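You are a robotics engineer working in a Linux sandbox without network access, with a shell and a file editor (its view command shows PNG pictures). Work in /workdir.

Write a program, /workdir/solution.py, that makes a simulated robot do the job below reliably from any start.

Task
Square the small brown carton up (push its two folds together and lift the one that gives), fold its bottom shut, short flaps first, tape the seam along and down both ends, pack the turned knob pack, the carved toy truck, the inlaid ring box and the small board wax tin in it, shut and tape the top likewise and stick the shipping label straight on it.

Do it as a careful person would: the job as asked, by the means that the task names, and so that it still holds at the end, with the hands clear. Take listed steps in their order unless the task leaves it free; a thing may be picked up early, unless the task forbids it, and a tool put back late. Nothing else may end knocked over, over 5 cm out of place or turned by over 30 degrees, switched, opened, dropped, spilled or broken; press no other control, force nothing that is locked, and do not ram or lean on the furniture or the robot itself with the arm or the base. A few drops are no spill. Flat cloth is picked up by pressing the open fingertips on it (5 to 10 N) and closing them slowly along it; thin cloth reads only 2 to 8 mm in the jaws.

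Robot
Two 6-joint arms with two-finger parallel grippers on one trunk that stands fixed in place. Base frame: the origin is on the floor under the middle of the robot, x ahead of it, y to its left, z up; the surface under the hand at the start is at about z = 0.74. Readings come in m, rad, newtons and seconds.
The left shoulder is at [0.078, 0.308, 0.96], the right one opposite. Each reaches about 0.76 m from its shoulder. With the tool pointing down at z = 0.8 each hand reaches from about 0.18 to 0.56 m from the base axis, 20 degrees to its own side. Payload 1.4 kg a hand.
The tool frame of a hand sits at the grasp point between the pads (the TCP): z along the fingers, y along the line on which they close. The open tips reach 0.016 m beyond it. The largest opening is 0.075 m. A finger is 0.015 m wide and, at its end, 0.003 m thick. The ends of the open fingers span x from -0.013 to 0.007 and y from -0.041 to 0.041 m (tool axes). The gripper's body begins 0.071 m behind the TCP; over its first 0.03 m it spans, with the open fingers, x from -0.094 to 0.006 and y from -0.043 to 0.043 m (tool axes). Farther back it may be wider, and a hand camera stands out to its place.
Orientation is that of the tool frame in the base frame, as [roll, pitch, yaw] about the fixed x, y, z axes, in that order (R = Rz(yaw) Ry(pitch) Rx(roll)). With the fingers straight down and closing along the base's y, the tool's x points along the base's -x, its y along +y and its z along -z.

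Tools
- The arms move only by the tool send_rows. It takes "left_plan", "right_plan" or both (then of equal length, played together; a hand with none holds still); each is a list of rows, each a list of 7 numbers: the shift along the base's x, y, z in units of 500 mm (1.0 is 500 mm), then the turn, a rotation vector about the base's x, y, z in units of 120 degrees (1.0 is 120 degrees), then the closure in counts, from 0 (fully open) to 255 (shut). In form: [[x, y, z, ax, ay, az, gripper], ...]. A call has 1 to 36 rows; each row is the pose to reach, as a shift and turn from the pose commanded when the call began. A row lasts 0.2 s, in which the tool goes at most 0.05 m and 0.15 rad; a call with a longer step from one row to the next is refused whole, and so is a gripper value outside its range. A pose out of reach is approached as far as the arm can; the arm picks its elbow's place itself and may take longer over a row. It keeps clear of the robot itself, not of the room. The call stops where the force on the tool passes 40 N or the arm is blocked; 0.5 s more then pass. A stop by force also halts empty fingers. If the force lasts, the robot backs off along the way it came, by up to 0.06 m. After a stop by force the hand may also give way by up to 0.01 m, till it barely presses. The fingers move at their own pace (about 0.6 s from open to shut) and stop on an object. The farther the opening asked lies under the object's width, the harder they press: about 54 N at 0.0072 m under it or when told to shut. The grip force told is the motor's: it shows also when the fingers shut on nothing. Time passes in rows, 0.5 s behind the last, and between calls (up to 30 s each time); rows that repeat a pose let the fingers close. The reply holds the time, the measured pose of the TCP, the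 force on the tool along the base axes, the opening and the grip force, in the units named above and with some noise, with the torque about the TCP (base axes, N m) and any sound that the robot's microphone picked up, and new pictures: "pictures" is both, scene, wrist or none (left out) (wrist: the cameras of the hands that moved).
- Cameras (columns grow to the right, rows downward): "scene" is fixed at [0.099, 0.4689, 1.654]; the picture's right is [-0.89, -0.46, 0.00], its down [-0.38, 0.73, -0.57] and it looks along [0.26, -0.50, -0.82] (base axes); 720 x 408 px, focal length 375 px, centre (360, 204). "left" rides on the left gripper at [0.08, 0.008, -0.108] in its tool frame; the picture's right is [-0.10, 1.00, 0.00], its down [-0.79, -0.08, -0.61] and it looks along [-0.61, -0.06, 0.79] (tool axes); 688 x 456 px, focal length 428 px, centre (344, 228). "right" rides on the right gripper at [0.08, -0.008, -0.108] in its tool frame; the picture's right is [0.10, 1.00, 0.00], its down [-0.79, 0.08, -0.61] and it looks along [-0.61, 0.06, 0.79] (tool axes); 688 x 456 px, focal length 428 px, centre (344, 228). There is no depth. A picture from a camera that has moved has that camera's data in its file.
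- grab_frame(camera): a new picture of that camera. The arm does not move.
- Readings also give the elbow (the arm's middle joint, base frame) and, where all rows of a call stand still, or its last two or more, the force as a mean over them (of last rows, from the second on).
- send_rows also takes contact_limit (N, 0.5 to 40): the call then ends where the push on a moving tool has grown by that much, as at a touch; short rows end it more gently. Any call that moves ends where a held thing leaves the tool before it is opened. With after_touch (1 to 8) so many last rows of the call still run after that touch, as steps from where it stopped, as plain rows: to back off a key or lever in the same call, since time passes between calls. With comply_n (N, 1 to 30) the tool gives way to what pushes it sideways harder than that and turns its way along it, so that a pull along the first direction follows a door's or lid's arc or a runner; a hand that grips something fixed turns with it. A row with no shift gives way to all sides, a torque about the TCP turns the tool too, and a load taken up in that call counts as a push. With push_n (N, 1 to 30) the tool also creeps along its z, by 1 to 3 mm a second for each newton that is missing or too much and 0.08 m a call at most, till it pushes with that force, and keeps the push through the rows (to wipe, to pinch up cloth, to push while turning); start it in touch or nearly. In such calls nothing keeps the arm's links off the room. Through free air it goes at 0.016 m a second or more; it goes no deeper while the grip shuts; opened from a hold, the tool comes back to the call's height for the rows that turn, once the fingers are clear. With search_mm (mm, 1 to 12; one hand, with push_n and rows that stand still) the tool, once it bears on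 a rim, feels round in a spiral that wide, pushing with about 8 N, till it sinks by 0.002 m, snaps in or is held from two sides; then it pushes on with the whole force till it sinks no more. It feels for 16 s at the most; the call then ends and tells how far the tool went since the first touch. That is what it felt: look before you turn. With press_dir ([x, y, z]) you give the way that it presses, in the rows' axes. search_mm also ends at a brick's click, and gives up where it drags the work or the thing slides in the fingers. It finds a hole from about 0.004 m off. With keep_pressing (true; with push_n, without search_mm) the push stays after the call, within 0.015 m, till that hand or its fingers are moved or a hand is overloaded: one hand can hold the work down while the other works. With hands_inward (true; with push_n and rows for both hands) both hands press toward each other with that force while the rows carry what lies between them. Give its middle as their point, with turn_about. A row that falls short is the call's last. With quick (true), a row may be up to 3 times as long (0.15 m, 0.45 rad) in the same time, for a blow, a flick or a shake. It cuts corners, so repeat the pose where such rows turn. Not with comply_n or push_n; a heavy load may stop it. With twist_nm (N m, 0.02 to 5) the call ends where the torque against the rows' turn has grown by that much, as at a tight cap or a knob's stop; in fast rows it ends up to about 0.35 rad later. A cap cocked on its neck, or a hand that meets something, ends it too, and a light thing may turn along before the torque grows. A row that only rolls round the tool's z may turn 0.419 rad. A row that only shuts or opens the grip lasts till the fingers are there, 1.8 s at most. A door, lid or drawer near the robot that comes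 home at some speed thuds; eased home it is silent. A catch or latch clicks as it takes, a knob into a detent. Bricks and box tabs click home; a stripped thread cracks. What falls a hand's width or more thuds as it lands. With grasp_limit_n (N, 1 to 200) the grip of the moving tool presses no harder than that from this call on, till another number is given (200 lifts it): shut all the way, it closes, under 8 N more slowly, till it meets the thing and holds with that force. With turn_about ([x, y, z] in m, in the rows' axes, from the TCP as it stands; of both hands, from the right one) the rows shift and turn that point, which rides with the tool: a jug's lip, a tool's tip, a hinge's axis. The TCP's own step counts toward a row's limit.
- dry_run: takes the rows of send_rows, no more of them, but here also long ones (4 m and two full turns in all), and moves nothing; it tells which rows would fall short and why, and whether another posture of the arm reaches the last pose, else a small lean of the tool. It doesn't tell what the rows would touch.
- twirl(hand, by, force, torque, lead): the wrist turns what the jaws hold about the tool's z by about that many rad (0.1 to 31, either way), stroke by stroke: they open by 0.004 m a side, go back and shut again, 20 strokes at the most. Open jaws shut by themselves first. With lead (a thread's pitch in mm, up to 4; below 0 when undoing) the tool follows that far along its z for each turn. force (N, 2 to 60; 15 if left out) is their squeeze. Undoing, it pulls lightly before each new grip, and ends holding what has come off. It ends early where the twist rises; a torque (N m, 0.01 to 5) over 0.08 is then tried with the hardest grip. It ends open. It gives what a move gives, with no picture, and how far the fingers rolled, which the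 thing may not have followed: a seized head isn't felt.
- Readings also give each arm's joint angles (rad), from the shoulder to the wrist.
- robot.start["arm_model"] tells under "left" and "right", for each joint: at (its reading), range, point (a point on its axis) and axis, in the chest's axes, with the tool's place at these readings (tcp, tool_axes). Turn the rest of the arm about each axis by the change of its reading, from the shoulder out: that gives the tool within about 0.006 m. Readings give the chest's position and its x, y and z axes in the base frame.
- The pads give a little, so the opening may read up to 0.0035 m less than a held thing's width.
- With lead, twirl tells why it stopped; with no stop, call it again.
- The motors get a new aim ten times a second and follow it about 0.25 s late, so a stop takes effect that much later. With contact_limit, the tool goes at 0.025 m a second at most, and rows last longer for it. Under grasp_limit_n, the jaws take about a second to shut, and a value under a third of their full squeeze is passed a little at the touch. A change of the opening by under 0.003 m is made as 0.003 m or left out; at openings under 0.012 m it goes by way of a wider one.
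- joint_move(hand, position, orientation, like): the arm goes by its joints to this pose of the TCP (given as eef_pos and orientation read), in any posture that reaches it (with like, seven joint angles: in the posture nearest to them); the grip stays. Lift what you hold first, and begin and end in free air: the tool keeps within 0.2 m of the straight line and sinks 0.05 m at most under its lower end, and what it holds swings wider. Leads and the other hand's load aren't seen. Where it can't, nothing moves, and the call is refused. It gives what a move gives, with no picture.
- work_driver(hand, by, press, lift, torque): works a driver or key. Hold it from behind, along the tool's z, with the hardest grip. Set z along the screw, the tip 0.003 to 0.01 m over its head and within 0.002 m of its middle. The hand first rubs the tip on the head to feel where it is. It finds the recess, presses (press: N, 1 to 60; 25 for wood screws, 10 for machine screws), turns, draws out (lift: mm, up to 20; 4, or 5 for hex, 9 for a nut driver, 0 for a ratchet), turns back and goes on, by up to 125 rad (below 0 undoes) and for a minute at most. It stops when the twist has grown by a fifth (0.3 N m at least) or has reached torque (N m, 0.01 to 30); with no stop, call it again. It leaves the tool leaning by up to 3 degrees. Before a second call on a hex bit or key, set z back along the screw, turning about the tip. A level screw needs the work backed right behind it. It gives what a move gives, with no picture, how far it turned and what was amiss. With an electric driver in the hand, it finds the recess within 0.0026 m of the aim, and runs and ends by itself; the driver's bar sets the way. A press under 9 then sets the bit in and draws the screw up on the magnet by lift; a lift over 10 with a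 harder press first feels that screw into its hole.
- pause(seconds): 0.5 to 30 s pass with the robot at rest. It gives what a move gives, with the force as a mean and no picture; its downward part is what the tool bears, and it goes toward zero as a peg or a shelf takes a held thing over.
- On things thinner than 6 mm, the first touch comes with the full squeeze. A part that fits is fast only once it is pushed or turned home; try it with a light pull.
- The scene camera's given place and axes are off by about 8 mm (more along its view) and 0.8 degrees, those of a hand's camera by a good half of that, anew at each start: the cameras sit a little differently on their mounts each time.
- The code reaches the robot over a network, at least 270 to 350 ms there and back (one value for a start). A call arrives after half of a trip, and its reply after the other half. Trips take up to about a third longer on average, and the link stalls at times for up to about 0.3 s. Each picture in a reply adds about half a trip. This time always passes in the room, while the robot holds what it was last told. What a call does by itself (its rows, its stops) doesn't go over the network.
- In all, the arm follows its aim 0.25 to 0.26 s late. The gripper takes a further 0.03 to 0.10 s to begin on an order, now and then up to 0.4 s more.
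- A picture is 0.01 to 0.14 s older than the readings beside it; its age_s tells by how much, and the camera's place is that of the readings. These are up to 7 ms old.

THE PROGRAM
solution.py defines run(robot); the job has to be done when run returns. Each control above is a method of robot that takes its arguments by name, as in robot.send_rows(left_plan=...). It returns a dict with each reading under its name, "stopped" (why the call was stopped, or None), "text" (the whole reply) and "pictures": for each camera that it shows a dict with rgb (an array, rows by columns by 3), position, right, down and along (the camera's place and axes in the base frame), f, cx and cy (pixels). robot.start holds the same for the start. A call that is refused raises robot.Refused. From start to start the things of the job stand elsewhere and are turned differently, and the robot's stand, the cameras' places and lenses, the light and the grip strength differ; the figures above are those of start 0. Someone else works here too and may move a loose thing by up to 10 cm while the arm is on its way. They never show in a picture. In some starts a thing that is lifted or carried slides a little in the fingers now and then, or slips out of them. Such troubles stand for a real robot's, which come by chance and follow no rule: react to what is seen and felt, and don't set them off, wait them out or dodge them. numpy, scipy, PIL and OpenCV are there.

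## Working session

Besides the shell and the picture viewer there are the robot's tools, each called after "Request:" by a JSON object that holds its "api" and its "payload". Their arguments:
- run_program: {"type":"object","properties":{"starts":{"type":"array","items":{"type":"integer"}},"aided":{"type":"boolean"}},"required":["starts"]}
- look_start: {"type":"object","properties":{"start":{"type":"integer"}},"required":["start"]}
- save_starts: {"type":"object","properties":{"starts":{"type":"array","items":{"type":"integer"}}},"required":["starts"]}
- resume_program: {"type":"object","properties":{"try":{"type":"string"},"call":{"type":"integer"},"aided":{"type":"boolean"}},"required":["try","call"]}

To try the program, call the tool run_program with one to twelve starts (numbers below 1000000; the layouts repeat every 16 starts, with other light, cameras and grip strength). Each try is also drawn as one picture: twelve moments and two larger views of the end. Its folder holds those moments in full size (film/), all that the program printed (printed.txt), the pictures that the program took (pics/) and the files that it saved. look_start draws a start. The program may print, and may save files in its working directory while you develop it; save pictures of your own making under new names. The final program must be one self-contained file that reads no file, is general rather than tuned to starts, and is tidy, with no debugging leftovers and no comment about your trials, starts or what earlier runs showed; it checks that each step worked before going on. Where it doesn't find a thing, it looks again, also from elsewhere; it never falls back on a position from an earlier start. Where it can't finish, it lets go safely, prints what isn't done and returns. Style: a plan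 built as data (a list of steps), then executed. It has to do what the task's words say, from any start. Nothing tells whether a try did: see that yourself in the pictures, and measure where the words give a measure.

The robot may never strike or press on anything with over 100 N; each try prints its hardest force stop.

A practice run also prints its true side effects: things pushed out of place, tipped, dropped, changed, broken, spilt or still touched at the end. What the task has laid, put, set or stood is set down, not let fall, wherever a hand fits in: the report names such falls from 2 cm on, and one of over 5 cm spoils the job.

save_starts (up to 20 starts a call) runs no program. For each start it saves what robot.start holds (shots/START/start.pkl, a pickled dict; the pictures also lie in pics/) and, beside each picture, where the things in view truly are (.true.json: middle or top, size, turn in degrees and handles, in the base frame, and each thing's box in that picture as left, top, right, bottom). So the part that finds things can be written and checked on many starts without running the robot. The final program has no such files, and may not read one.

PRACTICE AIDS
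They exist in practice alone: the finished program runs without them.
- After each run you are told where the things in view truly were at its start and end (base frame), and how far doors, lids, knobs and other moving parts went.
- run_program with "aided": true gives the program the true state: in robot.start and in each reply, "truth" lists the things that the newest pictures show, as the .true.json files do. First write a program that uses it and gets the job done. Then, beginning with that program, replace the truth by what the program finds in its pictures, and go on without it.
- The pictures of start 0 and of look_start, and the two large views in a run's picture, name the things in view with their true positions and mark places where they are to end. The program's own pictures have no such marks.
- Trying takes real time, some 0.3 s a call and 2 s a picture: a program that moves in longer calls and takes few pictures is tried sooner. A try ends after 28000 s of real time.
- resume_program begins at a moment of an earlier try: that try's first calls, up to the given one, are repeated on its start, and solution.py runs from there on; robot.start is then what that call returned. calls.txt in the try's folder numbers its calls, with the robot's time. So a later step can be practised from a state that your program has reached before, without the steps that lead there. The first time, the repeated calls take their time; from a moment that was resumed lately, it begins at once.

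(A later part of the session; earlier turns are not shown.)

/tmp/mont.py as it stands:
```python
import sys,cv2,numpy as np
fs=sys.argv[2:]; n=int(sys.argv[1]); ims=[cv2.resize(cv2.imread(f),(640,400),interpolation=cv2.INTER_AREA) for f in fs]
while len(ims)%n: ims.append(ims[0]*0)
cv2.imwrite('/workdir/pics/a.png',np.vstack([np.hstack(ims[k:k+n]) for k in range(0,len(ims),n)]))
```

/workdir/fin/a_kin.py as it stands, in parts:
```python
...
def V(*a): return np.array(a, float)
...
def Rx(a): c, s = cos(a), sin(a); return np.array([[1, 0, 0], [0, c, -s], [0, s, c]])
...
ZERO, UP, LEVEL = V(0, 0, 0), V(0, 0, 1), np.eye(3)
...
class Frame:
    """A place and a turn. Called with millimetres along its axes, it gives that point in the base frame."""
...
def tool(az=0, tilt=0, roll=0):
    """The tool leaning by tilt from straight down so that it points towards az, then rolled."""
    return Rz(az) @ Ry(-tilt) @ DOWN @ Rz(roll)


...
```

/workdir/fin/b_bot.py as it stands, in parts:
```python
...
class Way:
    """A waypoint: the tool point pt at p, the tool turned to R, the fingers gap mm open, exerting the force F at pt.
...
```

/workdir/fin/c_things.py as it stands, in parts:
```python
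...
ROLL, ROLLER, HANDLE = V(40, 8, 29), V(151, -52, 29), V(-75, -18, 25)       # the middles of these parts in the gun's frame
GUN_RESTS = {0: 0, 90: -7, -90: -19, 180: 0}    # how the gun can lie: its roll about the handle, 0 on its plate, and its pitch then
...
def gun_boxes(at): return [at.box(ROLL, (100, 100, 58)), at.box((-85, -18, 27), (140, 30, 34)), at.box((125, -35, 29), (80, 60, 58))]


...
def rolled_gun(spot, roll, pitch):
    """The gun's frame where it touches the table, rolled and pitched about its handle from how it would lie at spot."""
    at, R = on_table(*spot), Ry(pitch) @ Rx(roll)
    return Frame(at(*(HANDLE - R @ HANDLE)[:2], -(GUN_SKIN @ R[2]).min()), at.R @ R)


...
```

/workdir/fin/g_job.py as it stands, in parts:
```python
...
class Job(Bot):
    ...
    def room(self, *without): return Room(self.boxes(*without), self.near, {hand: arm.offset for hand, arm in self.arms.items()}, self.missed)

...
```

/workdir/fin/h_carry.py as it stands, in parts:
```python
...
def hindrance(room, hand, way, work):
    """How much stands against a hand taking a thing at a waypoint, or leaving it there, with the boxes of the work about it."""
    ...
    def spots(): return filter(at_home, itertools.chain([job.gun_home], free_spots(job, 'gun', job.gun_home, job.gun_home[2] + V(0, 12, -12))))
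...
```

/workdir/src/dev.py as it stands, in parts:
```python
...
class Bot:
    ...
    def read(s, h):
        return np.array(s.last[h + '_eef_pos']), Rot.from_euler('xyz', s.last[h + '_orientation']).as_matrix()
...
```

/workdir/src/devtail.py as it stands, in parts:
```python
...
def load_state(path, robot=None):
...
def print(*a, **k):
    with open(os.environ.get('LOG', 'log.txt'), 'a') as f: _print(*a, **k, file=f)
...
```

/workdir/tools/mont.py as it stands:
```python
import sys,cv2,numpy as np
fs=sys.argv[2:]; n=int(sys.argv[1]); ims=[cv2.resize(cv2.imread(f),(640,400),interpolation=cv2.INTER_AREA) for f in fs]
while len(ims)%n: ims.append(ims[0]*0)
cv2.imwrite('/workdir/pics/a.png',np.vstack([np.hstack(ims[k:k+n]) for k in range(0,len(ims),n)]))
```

```bash
cd /workdir; cat fin/h_carry.py; cat src/drop.py
```

```text
# ---------------------------------------------------------------- carrying things

TAKEN_AT = {'knob pack': V(0, 0, 29), 'toy truck': V(0, 0, 31), 'ring box': V(0, 0, 29), 'wax tin': V(0, 0, 25), 'gun': HANDLE}
JAWS = {'knob pack': 48, 'toy truck': 28, 'ring box': 52, 'wax tin': 56, 'gun': 23}     # a thing's width between the pads, mm
HANDLE_DEPTH = 34       # the same for the handle of a gun that stands on edge
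SPARE = 32              # by how much wider the fingers open, mm
GENTLE_SQUEEZE = 20     # N
GUN_ROOM = V(0.42, -0.5)    # about where the right hand is freest to turn the gun
HOPELESS = 14           # an awkwardness at which a move is not tried
WEIGHT = {'gun': (V(30, -5, 25), 4), **{name: (V(0, 0, 18), 1) for name in GOODS}}      # where its weight acts, and that weight


def grips(name, tilts, point=None):
    """The tool's places on a thing, at these tilts and from each side that the thing can be taken from."""
    point, sides = TAKEN_AT[name] if point is None else point, range(0, 360, np.clip(SYMMETRY[name], 30, 180))
    return [Frame(Rz(az * (name in GOODS)) @ point / 1000, tool(az, tilt)) for az in sides for tilt in tilts]


def grasp(spot, grip, gap=None, up=0):
    """The waypoint at which the hand has the grip on a thing at spot."""
    at = on_table(*spot)
    return Way(at(*grip.origin * 1000) + UP * up / 1000, at.R @ grip.R, gap, pt=ZERO)


def wide(name): return min(JAWS[name] + SPARE, 75)
def eyeing(way): return way.but(p=way.p + UP * 0.03 + way.R @ V(0.04, 0, -0.07))


def hindrance(room, hand, way, work):
    """How much stands against a hand taking a thing at a waypoint, or leaving it there, with the boxes of the work about it."""
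    if way.solve(hand)[1] < 0: return 50
    points = way.p + hand_points(way.gap / 1000) @ way.R.T
    strain = [s for w in (way, way.back(50), eyeing(way)) for s in room.strain({hand: w}, work)]
    strain += [room.keeps(points[:len(FINGER)], 10), room.keeps(points[len(FINGER):], 28) / 2]
    missed = sum(hand == other and norm(way.p - w.p) < 0.02 and norm(way.R - w.R) < 0.4 for other, w in room.missed)
    return norm(strain) + 0.5 * (1 + way.R[2, 2]) + 3 * missed


def awkwardness(room, hand, name, spot, grip):
    """The hindrance to a grip on a thing at spot."""
    return hindrance(room, hand, grasp(spot, grip, wide(name)), shape(name, spot)[::2] * (name == 'gun'))


def take(job, name, hand, way, grip):
    """Shuts a hand on a thing at a waypoint, and lifts it. Tells whether the hand then holds it."""
    arm = job.arms[hand]
    job.move({hand: way.back(45)}, hold=1); job.settle(hand)
    if job.move({hand: [way.back(k) for k in (34, 23, 13, 8, 4, 0)]}, hold=1) and norm(arm.pose(ZERO)[0] - way.p) < 0.012:
        job.move({hand: way.but(gap=0)}, hold=5, grasp_limit_n=FULL_SQUEEZE if name == 'gun' else GENTLE_SQUEEZE)
    if arm.opening == 0 and (abs(arm.gap + SPARE - way.gap) < 7 if name == 'gun' else arm.gap > 20):
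        arm.load = grip.local(WEIGHT[name][0] / 1000) / 1000, WEIGHT[name][1]
        arm.held = grip.local(GUN_SKIN / 1000 if name == 'gun' else skin(shape(name, ZERO)) - UP * TABLE) / 1000
        if job.withdraw({hand: way.but(gap=0).back(0, 55)}, hold=1) and arm.holds(): return True
    else:
        job.missed.append((hand, way))
    arm.release()
    job.move({hand: Way(gap=75)}, hold=2); job.withdraw({hand: way.but(gap=75).back(30, 45)})
    return False


def pick(job, name, choose):
    """Takes a thing up from the table. choose() gives the awkwardness, the hand, the grip and whatever goes with them."""
    sought = False
    for _ in range(7):
        cost, *choice = choose()
        if cost > HOPELESS:
            if find(job, name) > 0.01: continue
            raise Trouble(f'there is no way to move the {name}')
        hand, grip = choice[:2]
        job.rest(OTHER[hand])
        job.go(hand, eyeing(grasp(job.spots[name], grip, 75)))
        spot = job.spot_of(name, [job.eyes.look(hand)], job.spots[name])
        sought = spot is None and not sought
        if sought: sought = find(job, name) < 0.02
        elif (spot is None or job.note(name, spot) < 0.02) and take(job, name, hand, grasp(job.spots[name], grip, wide(name)), grip):
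            job.holding[hand] = name, grip, job.spots[name]
            return choice
    raise Trouble(f'the {name} cannot be picked up')


def release(job, hand):
    job.arms[hand].release()
    job.holding.pop(hand, None)


def lost(job, name, hand):
    """Whether a thing has slipped out of the hand. It is then taken to lie below that hand."""
    if job.arms[hand].holds(): return False
    release(job, hand)
    job.spots[name] = V(*job.arms[hand].pose(ZERO)[0][:2], 0)
    return True


def bring(job, name, hand, way):
    """Takes the hand that holds a thing to a waypoint. False where the thing has slipped out."""
    try:
        if job.arms[hand].holds(): job.go(hand, way, job.boxes(name), turn=0.1)
    except Trouble:
        if job.arms[hand].holds(): raise
    return not lost(job, name, hand)


def put(job, name, hand, grip, spot):
    """Sets the thing in a hand down at spot. False where it has slipped out."""
    if not bring(job, name, hand, grasp(spot, grip, up=45)): return False
    job.move({hand: grasp(spot, grip, up=12)}, step=15, hold=1); job.settle(hand)
    if lost(job, name, hand): return False
    release(job, hand)
    job.move({hand: grasp(spot, grip, up=-1)}, step=5, hold=1)
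    job.move({hand: grasp(spot, grip, wide(name))}, hold=3)
    job.withdraw({hand: grasp(spot, grip).back(30, 35)})
    job.spots[name] = V(*spot)
    return True


def set_down(job, hand):
    """Sets the thing in a hand down where it belongs for now."""
    name, grip, spot = job.holding[hand]
    if not put(job, name, hand, grip, spot): find(job, name)


def carry(job, name, choose):
    """Moves a thing. choose() gives the awkwardness, the hand, the grip and the spot to take it to."""
    for _ in range(4):
        if put(job, name, *pick(job, name, choose)): return
        find(job, name)
    raise Trouble(f'the {name} keeps slipping')


def roll_gun(job, spot, roll):
    """Takes the fallen gun by its handle, and sets it down so that it settles a quarter turn nearer to lying on its plate."""
    room, lies, leaves = job.room('gun'), rolled_gun(spot, roll, GUN_RESTS[roll]), rolled_gun(ZERO, -100 if roll == 180 else roll * 0.3, 0)
    def taking(grip): return Way(lies(*HANDLE), lies.R @ grip.R, SPARE + (JAWS['gun'] if roll == 180 else HANDLE_DEPTH), pt=ZERO)
    def leaving(grip): return Frame(leaves(*HANDLE) - UP * TABLE, leaves.R @ grip.R)

    takes = [Frame(HANDLE / 1000, Rx(-roll) @ tool(az, tilt)) for az in (0, 180) for tilt in range(-50, 51, 10)]
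    takes = sorted(((hindrance(room, 'right', taking(grip), gun_boxes(lies)[::2]), grip) for grip in takes), key=lambda t: t[0])[:6]
    goals = itertools.islice(free_spots(job, 'gun', GUN_ROOM, range(-180, 180, 30)), 300)
    cost, grip, goal = min(((cost + hindrance(room, 'right', grasp(goal, leaving(grip), wide('gun')), ()) + k * 0.002, grip, goal)
                            for k, goal in enumerate(goals) for cost, grip in takes), key=lambda m: m[0], default=(50,) * 3)
    job.log_text(f'roll #{job.n} {fmt(spot * V(1000, 1000, 1))} {roll} cost {takes[0][0]:.1f} {cost:.1f} to {fmt(goal * V(1000, 1000, 1))}')
    if cost > HOPELESS: raise Trouble('the fallen gun is out of reach')
    job.go('right', taking(grip).back(70), job.boxes('gun') + gun_boxes(lies))
    if take(job, 'gun', 'right', taking(grip), grip):
        job.holding['right'] = 'gun', leaving(grip), goal
        put(job, 'gun', 'right', leaving(grip), goal)
    job.rest(boxes=job.boxes() + UNEXPLORED[:1])


def find(job, name):
    """Looks for a thing that is not where it was, and gives how far it has moved. A gun that has fallen over is righted."""
    old = job.spots[name]
    for _ in range(6):
        spot, views = job.search(name)
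        if spot is not None:
            job.note(name, spot)
            return norm(spot[:2] - old[:2])
        lie = name == 'gun' and fallen_gun(views, job.boxes('gun'))
        if not lie: break
        job.spots['gun'] = lie[0]
        views += job.tour('right', [on_table(*lie[0])(x) for x in (-70, -20, 30)], job.boxes() + UNEXPLORED[:1])
        job.spots['gun'], roll = fallen_gun(views, job.boxes('gun'))
        if roll: roll_gun(job, job.spots['gun'], roll)
    raise Trouble(f'the {name} is not to be seen')


def free_spots(job, name, about, yaws, points=np.zeros((0, 3))):
    """Spots on the table where a thing stands clear of the others and of the points: nearest to about first, tight ones last."""
    others, (right, left), tight = job.boxes(name), job.sides, []
    places = itertools.product(np.arange(job.near + 0.035, 0.64, 0.02), np.arange(right + 0.04, left - 0.035, 0.02))
    for (x, y), yaw in itertools.product(sorted(places, key=lambda place: norm(place - about[:2]))[:400], yaws):
        own = shape(name, (x, y, yaw)); edges = skin(own[:1])
        if max(job.near - edges[:, 0].min(), right - edges[:, 1].min(), edges[:, 1].max() - left) > -0.005: continue
        clear = distance(skin(own), others).min()
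        if clear > 0.012 and distance(points, own).min(initial=1) > 0.028:
            if clear > 0.025: yield V(x, y, yaw)
            else: tight.append(V(x, y, yaw))
    yield from tight


def best_move(job, name, spots, further=lambda spot: 0):
    """The least awkwardness, and its hand, grip and spot, for moving a thing to one of the spots; earlier ones are preferred.

    further(spot) is the awkwardness of what is to be done with the thing from there.
    """
    room, best = job.room(name), (40,)
    hands, tilts = (['right'], range(-50, 51, 10)) if name == 'gun' else (HANDS, range(-30, 41, 10))
    takes = sorted(((awkwardness(room, hand, name, job.spots[name], grip), hand, grip) for hand in hands for grip in grips(name, tilts)), key=lambda t: t[0])
    for k, spot in enumerate(spots):
        if k * 0.004 + takes[0][0] > best[0] - 0.3: break
        place, move = k * 0.004 + 3 * math.exp((job.near - spot[0]) / 0.03), (best[0],)
        for cost, hand, grip in takes:
            if place + cost < min(move[0], HOPELESS):
                move = min(move, (place + cost + awkwardness(room, hand, name, spot, grip), hand, grip, spot), key=lambda m: m[0])
        if move[1:]: best = min(best, (move[0] + further(spot), *move[1:]), key=lambda m: m[0])
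    job.log_choice(name, best)
    return best


def taking_later(job, name):
    """A function of a spot: how awkward it will be to take one of the goods from there when the carton stands ready for it."""
    room = job.room('carton', 'gun', *GOODS)
    room.boxes += Carton(job.layout.standing, False, 90, lower=[90] * 4).boxes()
    return lambda spot: min(awkwardness(room, hand, name, spot, grip) for hand in HANDS for grip in grips(name, (0, 20, 40)))


def clear_away(job, points, names):
    """Moves those of the named things away that stand among the points, or that could not be taken from their spots later."""
    for name in sorted(set(names) & set(job.spots), key=lambda name: -job.spots[name][1]):
        spot = job.spots[name]
        if name == 'gun': about, yaws, later = spot - V(0, 0.05, 0), (40, 20, 0, -20), lambda spot: 0
        else: about, yaws, later = spot + V(0, 0.05, 0), (*spot[2] + V(0, 45, -45, 90, -90), 0, 90), taking_later(job, name)
        def choose(): return best_move(job, name, free_spots(job, name, about, yaws, points), later)

        if distance(points, shape(name, spot)).min() < 0.02 or (later(spot) > 8 and choose()[0] < 6):
            carry(job, name, choose)
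            job.rest()


def move_gun(job, yaw, spots, further=lambda spot: 0):
    """Carries the gun to one of spots(), which are turned to about yaw. Where one grip will not do, it stops half way."""
    def direct(): return best_move(job, 'gun', spots(), further)
    def half_way():
        turn = job.spots['gun'][2] + wrap(yaw - job.spots['gun'][2]) / 2
        return best_move(job, 'gun', free_spots(job, 'gun', GUN_ROOM, turn + V(0, 25, -25)))

    if direct()[0] > 8 and half_way()[0] < direct()[0] - 4: carry(job, 'gun', half_way)
    carry(job, 'gun', direct)


def lay_gun_ready(job):
    """Turns the gun on the table so that the right hand can take the grip for taping."""
    def regrip(spot): return awkwardness(job.room('gun'), 'right', 'gun', spot, GUN_GRIP)
    if regrip(job.spots['gun']) > 1.5:
        points = Sweep(*job.layout.to_come(job.carton)).points
        move_gun(job, 50, lambda: free_spots(job, 'gun', V(0.38, -0.56), (50, 35, 65), points), regrip)


def return_gun(job):
    """Puts the gun back where it lay at first."""
    def at_home(spot): return norm(spot[:2] - job.gun_home[:2]) < 0.03 and abs(wrap(spot[2] - job.gun_home[2])) < 17
    def spots(): return filter(at_home, itertools.chain([job.gun_home], free_spots(job, 'gun', job.gun_home, job.gun_home[2] + V(0, 12, -12))))
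    for _ in range(3):
        find(job, 'gun')
        if at_home(job.spots['gun']): return
        move_gun(job, job.gun_home[2], spots)
    raise Trouble('the gun is not back in its place')

def gun_truth(job):
    t = next((t for n, t in job.T.items() if 'gun' in n), None)
    return t and (fmt(V(*t['centre']) * 1000), t['yaw'], t.get('tilt'))
def drop_test(job):
    rng = np.random.default_rng(int(job.spots['gun'][0] * 1e7) + job.n)
    def regrip(spot): return awkwardness(job.room('gun'), 'right', 'gun', spot, GUN_GRIP)
    if regrip(job.spots['gun']) > 3: move_gun(job, 50, lambda: free_spots(job, 'gun', V(0.38, -0.56), (50, 35, 65)), regrip)
    pick(job, 'gun', lambda: (0, 'right', GUN_GRIP))
    for _ in range(200):
        h = Taping([c[0] for c in Taping.CHOICES.values()], carton=Carton((rng.uniform(.3, .4), rng.uniform(-.45, -.33), rng.uniform(-75, -35)), False, 90, lower=[90] * 4))
        way = h.roller(h.END + 25, rng.uniform(-20, 66), ZERO, rng.uniform(-30, 5))
        if way.solve('right')[1] > 0.1 and distance(way.p[None], job.boxes('gun')).min() > 0.08 and job.own_room('right')(way.solve('right')[0]) > 0.02: break
    job.travel('right', way, job.boxes('gun'), turn=0.08)
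    job.move({'right': Way(gap=75)}, hold=8); job.right.release()
    job.withdraw({'right': job.right.goal().back(25, 45)})
    print('  dropped at', fmt(way.p * 1000), '#', job.n)
    try: set_down(job, 'right')
    finally:
        job.rest(); job.eyes.look('scene'); print('  after #', job.n, fmt(job.spots['gun'] * V(1000, 1000, 1)), gun_truth(job))
PLAN = [PLAN[0], ('drop', drop_test), ('drop', drop_test), ('back', return_gun)]; TRIES = 1
def work(job, step, *args): return succeeds(job, step, *args)
```

```bash
cd /workdir; tail -n 45 runs/104_start0/log.txt | cut -c1-220; echo; sed -n 1,80p fin/f_holds.py
```

```text
  see #39 [513 -216 -88] 0.93 n18 err[-5 7 -0]1
  label [595 50 -101] 0.78
0 look the table over #44 cpu11 real103 m298 
#56 r[432 -78 73] F[-1 -1 0] g55 lW=2 c[506 -221 742]-89/0
#57 r[426 -82 47] F[0 -0 0] g55 
#58 r[431 -79 50] F[-0 -0 0] g55 
#59 r[426 -73 28] F[-0 0 0] g55 
#60 r[426 -73 26] F[-0 0 0] g22 
#61 r[424 -70 78] F[0 -0 -0] g22 
#64 r[199 -81 315] F[0 1 -5] lW=2 c[506 -220 742]-89/0
#65 r[200 -112 328] F[0 2 -1] 
  dropped at [442 -504 832] # 65
  roll #87 [454 -613 158] -90 cost 11.4 11.7 to [401 -560 150]
#89 r[398 -20 78] F[-0 -0 1] g66 
#90 r[404 -12 66] F[-0 -0 1] g66 
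#91 r[409 -4 57] F[2 4 -5] g66 
#92 r[414 4 43] F[2 4 -5] 
#93 r[402 -13 105] F[-1 -1 2] 
  roll #114 [454 -616 158] -90 cost 14.4 14.7 to [401 -560 150]
  after # 116 [454 -616 158] ('[444 -605 789]', 158.0, 90)
  TROUBLE #116 drop_test: the fallen gun is out of reach
FAILED 1 drop #116: the fallen gun is out of reach


# ---------------------------------------------------------------- how the hands stand to the work

def lack(have, want, unit_of_lack):
    """By how much values fall short of what is wanted, as one number."""
    return norm(np.maximum(want - np.asarray(have), 0)) / unit_of_lack


class Room:
    """What a piece of work has to keep clear of: boxes, the table's near edge, the robot with its arms' joint offsets,
    and grasps that were missed."""

    def __init__(self, boxes, near, offsets, missed=()): self.boxes, self.near, self.offsets, self.missed = boxes, near, offsets, missed
    def keeps(self, points, mm): return lack(distance(points, [*self.boxes, OVERHANG]), mm / 1000, 0.006)
    def bears(self, points, mm): return lack(np.asarray(points)[..., 0], self.near + mm / 1000, 0.005)

    def strain(self, ways, work=(), mm=7):
        """What stands against the hands being at these waypoints, with the boxes of the work about them."""
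        strain, arms = [], []
        for hand, way in ways.items():
            q, margin = way.solve(hand)
            give = jacobian(hand, q, way.pt).T @ way.F / STIFF
            aims = q - self.offsets[hand] + np.outer((0, 1) if way.F.any() else 0, give)
            arms.append([balls(hand, aim) for aim in aims])
            points = hand_points(way.gap / 1000)
            P = way.p + (points[points[:, 2] < -0.01] - way.pt) @ way.R.T
            strain += [lack(np.r_[margin - 0.02, to_limits(aims).min(0)], 0.14, 0.05), lack(-abs(give), -0.14, 0.02),
                       lack(min(leeway(hand, *arm) for arm in arms[-1]), 0.011, 0.004), lack(arms[-1][0][0][3:5, 0], 0.07, 0.015),
                       lack(P[:, 2], TABLE + 0.008, 0.004), self.keeps(P, 15), lack(distance(P, work), mm / 1000, 0.004),
                       lack(arm_room(hand, q, [*self.boxes, *work]), 0.015, 0.005)]
        return strain + [lack([apart(*a[k], *b[k]) for k in (0, -1)], 0.011, 0.005) for a, b in itertools.combinations(arms, 2)]


class Sweep(Room):
    """Gathers the points near the table that a piece of work passes through."""

    def __init__(self, *holds):
        super().__init__([], 0, dict.fromkeys(HANDS, 0))
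        self.points = np.zeros((0, 3))
        for hold in holds: hold.strains(self)

    def keeps(self, points, mm):
        self.points = np.vstack([self.points, points[points[:, 2] < TABLE + 0.09]])
        return 0


class Hold:
    """The hands' waypoints for one piece of work. CHOICES is what is free in them: a likely value and a spread each."""
    CHOICES = {}

    def __init__(self, x, **given):
        vars(self).update(zip(self.CHOICES, x), choices=x, **given)

    @classmethod
    def suited(cls, room, start=(), **given):
        """The choices that strain the arms least; .left_over tells what strain remains."""
        likely, spread = np.array(list(cls.CHOICES.values()), float).T
        first = (np.r_[start, likely[len(start):]] - likely) / spread + 0.3
        fit = least_squares(lambda u: np.r_[cls(likely + u * spread, **given).strains(room), 0.5 * u], first, max_nfev=25, ftol=0.005)
        hold = cls(likely + fit.x * spread, **given)
        hold.left_over = fit.fun[:-len(likely)].max()
        return hold


class Dragging(Hold):
    """Both fingertips press on the flat carton and slide it towards the spot goal, 40 degrees at a time."""
    CHOICES = dict(way_x=(0, 0.04), way_y=(0, 0.04), way_yaw=(0, 12), left_x=(-30, 40), left_y=(20, 40), left_tilt=(18, 6), left_roll=(0, 30),
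                   right_x=(140, 40), right_y=(-20, 40), right_tilt=(8, 8), right_roll=(0, 30))
    MIDDLE, HALF = 75, V(160, 97)       # the x of what is pressed on, and its usable half sizes
    PRESS, PULL = 7, 2.8                # N
    LOST = V(0.004, 0.004, 3)           # by how much the carton usually falls short of a stroke

    @property
    def part(self): return 1 / math.ceil(abs(self.goal[2] - self.carton.spot[2]) / 40 + 0.01)

    def spot(self, share):
        bulge = V(self.way_x, self.way_y, self.way_yaw) * 4 * share * (1 - share)
        return shifted(between(shifted(self.carton.spot, self.MIDDLE), shifted(self.goal, self.MIDDLE), share) + bulge, -self.MIDDLE)

    def press(self, hand, share, up=0, effort=0, pull=ZERO, higher=0):
```

```bash
cd /workdir; cat fin/c_things.py; cat tools/L.py
```

```text
# ---------------------------------------------------------------- the things

BOARD, FLAP = 3.5, 75.5                 # the card's thickness and a flap's length, mm
LENGTH, WIDTH, HEIGHT = 220, 150, 101   # the carton inside, mm
GOODS = {'knob pack': (80, 48, 36), 'toy truck': (92, 44, 38), 'ring box': (52, 52, 38), 'wax tin': (56, 56, 30)}
LABEL, LABEL_HEIGHT, LEAFLET_LEAN = (76, 114, 0.2), 75, 35
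ROLL, ROLLER, HANDLE = V(40, 8, 29), V(151, -52, 29), V(-75, -18, 25)       # the middles of these parts in the gun's frame
GUN_RESTS = {0: 0, 90: -7, -90: -19, 180: 0}    # how the gun can lie: its roll about the handle, 0 on its plate, and its pitch then
GUN_GRIP = Frame((-0.055, -0.018, 0.025), tool(180, -12))       # the tool's place on the gun while it tapes


def panels(frame, skew, upper, lower):
    """The carton's twelve panels as boxes, about the middle of its walls: x along the seam, z along the tube.

    Walls and flaps go round from the long wall at -y; a flap is 0 degrees open and 90 shut.
    """
    slant = V(cos(skew), sin(skew), 0) * WIDTH / 2; long = V(LENGTH / 2, 0, 0)
    folds = [-long - slant, long - slant, long + slant, -long + slant]; boxes = []
    for k in range(4):
        a, b = folds[k], folds[(k + 1) % 4]
        width = norm(b - a); u = (b - a) / width; inward = V(-u[1], u[0], 0)
        half = HEIGHT / 2 - BOARD * (k % 2)
        boxes.append(frame.box((a + b - inward * BOARD) / 2, (width, BOARD, 2 * half), np.c_[u, inward, UP]))
        for end, angle in ((1, upper[k]), (-1, lower[k])):
            out, under = UP * end * cos(angle) + inward * sin(angle), inward * cos(angle) - UP * end * sin(angle)
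            boxes.append(frame.box((a + b + out * FLAP - under * BOARD) / 2 + UP * end * half,
                                   (width - 2 * BOARD, BOARD, FLAP), np.c_[u, under, out]))
    return boxes


def backed(panel, mm):
    """A panel's box made thicker by mm on its inner face, or on its outer face where mm is negative."""
    middle, axes, half = panel
    return middle + axes[:, 1] * mm / 2000, axes, half + V(0, abs(mm) / 2000, 0)


class Carton:
    """The carton's state. Its frame lies on the table: under the lower long wall's middle while the carton
    lies (the upper end then points along -y), and under the carton's middle while it stands."""

    def __init__(self, spot, lying=True, skew=2, upper=(0, 0, 0, 0), lower=(0, 0, 0, 0)):
        self.spot, self.lying, self.skew, self.upper, self.lower = V(*spot), lying, skew, V(*upper), V(*lower)

    def but(self, **changes): return Carton(**{**vars(self), **changes})

    @property
    def frame(self): return on_table(*self.spot)

    @property
    def rim(self):
        """The height of the long flaps' upper hinges while it stands, mm."""
        return HEIGHT + (BOARD if self.lower.min() > 45 else FLAP)

    @property
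    def middle(self):
        at = self.frame
        if self.lying: return Frame(at(WIDTH / 2 * cos(self.skew), 0, BOARD + WIDTH / 2 * sin(self.skew)), at.R @ Rx(90))
        return Frame(at(0, 0, self.rim - HEIGHT / 2), at.R)

    def boxes(self): return panels(self.middle, self.skew, self.upper, self.lower)
    def with_flaps(self, flaps, angle): return self.but(upper=np.where(np.isin(range(4), flaps), angle, self.upper))

    def variants(self):
        """The states in which one upper flap, or a pair, stands quite otherwise."""
        for pair, angles in (((1, 3), (5, 45, 84)), ((0, 2), (5, 50, 90))):
            for flaps, angle in itertools.product((pair, *pair), angles):
                if abs(self.upper[np.ravel(flaps)] - angle).min() > 25: yield self.with_flaps(flaps, angle)


def block(size, middle): return V(*middle) + SIGNS * size / 2
def disc(r, z, x=0, y=0): return np.array([(x + r * cos(a), y + r * sin(a), z) for a in range(0, 360, 15)])
def gun_boxes(at): return [at.box(ROLL, (100, 100, 58)), at.box((-85, -18, 27), (140, 30, 34)), at.box((125, -35, 29), (80, 60, 58))]


GUN_SKIN = np.vstack([disc(r, z, *c[:2])[::k] for r, c, k in ((55, ROLL, 2), (12, ROLLER, 4)) for z in (0, 58)] + [block((140, 24, 34), (-85, -18, 27))])


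def rolled_gun(spot, roll, pitch):
    """The gun's frame where it touches the table, rolled and pitched about its handle from how it would lie at spot."""
    at, R = on_table(*spot), Ry(pitch) @ Rx(roll)
    return Frame(at(*(HANDLE - R @ HANDLE)[:2], -(GUN_SKIN @ R[2]).min()), at.R @ R)


def shape(name, spot):
    """A thing's boxes where it stands at spot (x, y and yaw)."""
    at = on_table(*spot)
    if name == 'gun': return gun_boxes(at)
    if name == 'feeder': return [at.box((0, 26, 37.5), (120, 118, 75)), at.box((0, 0, LABEL_HEIGHT), LABEL)]
    if name == 'leaflet': return [at.box((110, 0, 124), (30, 520, 330), Ry(LEAFLET_LEAN))]
    return [at.box((0, 0, GOODS[name][2] / 2), GOODS[name])]

import glob,sys,os
TOOLS=1;sys.path.insert(0,'/workdir/tools')
exec(''.join(open(f).read() for f in sorted(glob.glob('/workdir/fin/*.py'))+['/workdir/src/devtail.py']))
def save(ims,cols,scale=1,name='a'):
    ims=[cv2.resize(np.ascontiguousarray(i),None,fx=scale,fy=scale,interpolation=cv2.INTER_AREA) for i in ims];h=max(i.shape[0] for i in ims);w=max(i.shape[1] for i in ims)
    S=np.zeros((h*-(-len(ims)//cols),w*cols,3),'uint8')
    for k,i in enumerate(ims):S[k//cols*h:k//cols*h+i.shape[0],k%cols*w:k%cols*w+i.shape[1]]=i
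    cv2.imwrite(f'/workdir/pics/{name}.png',S[...,::-1])
def drawn(v,boxes,im=None,col=(255,0,255)):
    im=v.rgb.copy() if im is None else im;m,n=outline(v,boxes,0.004)
    if len(m):
        for u in v.px(on_edges(corners(boxes),m)):
            x,y=np.round(u).astype(int)
            if 0<=y<im.shape[0] and 0<=x<im.shape[1]:im[y,x]=col
    return im
def views_of(run,job,first=0,last=1e9):
    """Views rebuilt from a run's pictures (the other arm is taken to be at rest)."""
    import json,types
    out=[];ref={}
    for f in sorted(glob.glob(f'/workdir/runs/{run}/pics/*.png'),key=lambda f:int(os.path.basename(f).split('_')[0])):
        if not first<=int(os.path.basename(f).split('_')[0])<=last: continue
        j=json.load(open(f[:-4]+'.json'));cam=f[:-4].split('_')[-1];j['rgb']=cv2.imread(f)[...,::-1].copy()
        arms={h:types.SimpleNamespace(q_read=REST[h].solve(h)[0],gap=75) for h in HANDS};v=View(cam,j,arms)
        if cam in HANDS:
            R=v.R@camera_axes(cam).T;v.arms[cam]=(ik(cam,v.p-R@CAMERA_AT[cam],R)[0],0.075)
        out.append(job.eyes.refresh(v))
    return out
```

```bash
cd /workdir; ls runs/104_start0/pics | tail -12; ls runs/104_start0/; sed -n 85,96p runs/104_start0/calls.txt | cut -c1-250; cat > /tmp/r1.py <<'E'
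exec(open('/workdir/tools/L.py').read())
for st,roll in ((0,-90),(14,-90),(15,-90),(9,-90),(2,-90),(12,-90)):
    try: job=load_state(f'/workdir/runs/104_start{st}/fail.pkl')
    except Exception as e: print(st,e); continue
    spot=job.spots['gun']; room=job.room('gun'); lies=rolled_gun(spot,roll,GUN_RESTS[roll])
    print(st, spot, 'handle', lies(*HANDLE).round(3), 'radial', norm(lies(*HANDLE)[:2]-V(0.06,-0.3)).round(3), 'roll', lies(*ROLL).round(3), 'roller', lies(*ROLLER).round(3), job.sides, job.near)
    res=[]
    for az in (0,180):
      for tilt in range(-70,71,10):
        for lean in (-40,-20,0,20,40):
          grip=Frame(HANDLE/1000,Rx(-roll+lean)@tool(az,tilt)); way=Way(lies(*HANDLE),lies.R@grip.R,66,pt=ZERO)
          res.append((round(hindrance(room,'right',way,gun_boxes(lies)[::2]),1),az,tilt,lean))
    print('   ',sorted(res)[:6])
E
python3 /tmp/r1.py
```

```text
128_right.json
128_right.png
132_right.json
132_right.png
134_right.json
134_right.png
136_right.json
136_right.png
138_right.json
138_right.png
141_scene.json
141_scene.png
calls.txt
fail.pkl
film
film.png
log.txt
pics
printed.txt
s1.pkl
solution.py
85 212.3 s grab_frame
86 215.4 s send_rows
87 215.7 s grab_frame
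88 225.3 s send_rows
89 226.5 s send_rows
90 227.8 s send_rows
91 230.0 s send_rows
92 231.7 s send_rows
93 233.5 s send_rows
94 236.2 s send_rows
95 236.5 s grab_frame
96 238.5 s send_rows
0 [  0.45398232  -0.61633984 158.        ] handle [ 0.53  -0.628  0.781] radial 0.573 roll [ 0.42  -0.588  0.794] roller [ 0.341 -0.556  0.887] [np.float64(-0.8), np.float64(0.348000000000001)] 0.24600000000000016
    [(np.float64(2.8), 180, 40, 40), (np.float64(3.9), 180, 40, 20), (np.float64(10.5), 180, 50, 20), (np.float64(11.0), 180, 50, 40), (np.float64(11.6), 180, 50, -20), (np.float64(12.8), 180, 50, -40)]
14 [  0.50424084  -0.67037328 124.        ] handle [ 0.561 -0.722  0.781] radial 0.655 roll [ 0.492 -0.628  0.794] roller [ 0.444 -0.557  0.887] [np.float64(-0.708), np.float64(0.4960000000000011)] 0.15400000000000008
    [(np.float64(18.5), 180, 60, -20), (np.float64(18.9), 180, 60, -40), (np.float64(22.8), 180, 70, 20), (np.float64(22.9), 180, 70, 0), (np.float64(23.6), 180, 70, -20), (np.float64(24.2), 180, 70, 40)]
15 [  0.60875052  -0.59115079 136.        ] handle [ 0.675 -0.63   0.781] radial 0.698 roll [ 0.588 -0.552  0.794] roller [ 0.527 -0.492  0.887] [np.float64(-0.76), np.float64(0.43600000000000105)] 0.23000000000000015
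    [(np.float64(25.3), 180, 70, -40), (50, 0, -70, -40), (50, 0, -70, -20), (50, 0, -70, 0), (50, 0, -70, 20), (50, 0, -70, 40)]
9 [ 0.4023182  -0.73255646 80.        ] handle [ 0.407 -0.81   0.781] radial 0.616 roll [ 0.423 -0.693  0.794] roller [ 0.438 -0.609  0.887] [np.float64(-0.744), np.float64(0.45600000000000107)] 0.23400000000000015
    [(np.float64(0.8), 180, 30, -40), (np.float64(4.3), 180, 40, -40), (np.float64(10.1), 0, -30, -40), (np.float64(11.7), 180, 50, -20), (np.float64(12.7), 180, 50, -40), (np.float64(18.4), 0, -40, -40)]
2 [  0.49244419  -0.68755947 190.        ] handle [ 0.563 -0.657  0.781] radial 0.617 roll [ 0.448 -0.681  0.794] roller [ 0.364 -0.696  0.887] [np.float64(-0.8), np.float64(0.356000000000001)] 0.2980000000000002
    [(np.float64(0.6), 180, 30, 40), (np.float64(2.8), 180, 40, 40), (np.float64(8.7), 0, -30, 40), (np.float64(9.7), 0, -20, 40), (np.float64(10.6), 180, 50, 20), (np.float64(11.0), 180, 50, 40)]
12 [Errno 2] No such file or directory: '/workdir/runs/104_start12/fail.pkl'
```

```bash
cd /workdir; grep -l -iE "slip" runs/*/log.txt | wc -l; grep -iE "gun.*(slip|lost|not to be|no way)" runs/0[89]*/log.txt runs/10[0-3]*/log.txt | cut -c1-200 | head -40; ls runs | awk -F_ '{print $1}' | uniq -c | tail -30 | tr '\n' ' '
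```

```text
0
runs/102_start66/log.txt:  TROUBLE #67 survey: the gun is not to be seen
runs/102_start66/log.txt:  TROUBLE #137 survey: the gun is not to be seen
runs/102_start73/log.txt:  TROUBLE #660 tape: the gun is not to be seen
runs/102_start73/log.txt:  TROUBLE #692 tape: the gun is not to be seen
runs/102_start73/log.txt:  TROUBLE #721 tape: the gun is not to be seen
runs/102_start73/log.txt:FAILED 15 tape the top #733: the gun is not to be seen
runs/102_start81/log.txt:  TROUBLE #616 tape: the gun is not to be seen
runs/102_start81/log.txt:  TROUBLE #645 tape: the gun is not to be seen
runs/102_start81/log.txt:  TROUBLE #676 tape: the gun is not to be seen
runs/102_start81/log.txt:  TROUBLE #707 tape: the gun is not to be seen
runs/102_start81/log.txt:FAILED 15 tape the top #720: the gun is not to be seen
runs/103_start109/log.txt:  TROUBLE #275 tape: the gun is not to be seen
runs/103_start109/log.txt:  TROUBLE #307 tape: the gun is not to be seen
runs/103_start109/log.txt:  TROUBLE #335 tape: the gun is not to be seen
runs/103_start109/log.txt:  TROUBLE #367 tape: the gun is not to be seen
runs/103_start109/log.txt:FAILED 6 tape the bottom #379: the gun is not to be seen
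      1 075       1 076       1 077       1 078       1 079       1 080       1 081       1 082       1 083       1 084       1 085       1 086       1 087       1 088       1 089       1 090       1 091       1 092       1 093       8 094       1 095       1 096       1 097       1 098      12 099      12 100      12 101      12 102      12 103      10 104 
```

```bash
cd /workdir; python3 tools/mont.py 3 runs/104_start0/pics/128_right.png runs/104_start0/pics/132_right.png runs/104_start0/pics/138_right.png runs/104_start0/pics/141_scene.png runs/104_start7/film/$(ls runs/104_start7/film | tail -1) runs/104_start10/pics/$(ls runs/104_start10/pics | grep right.png | tail -1)
```

```text
(no output)
```

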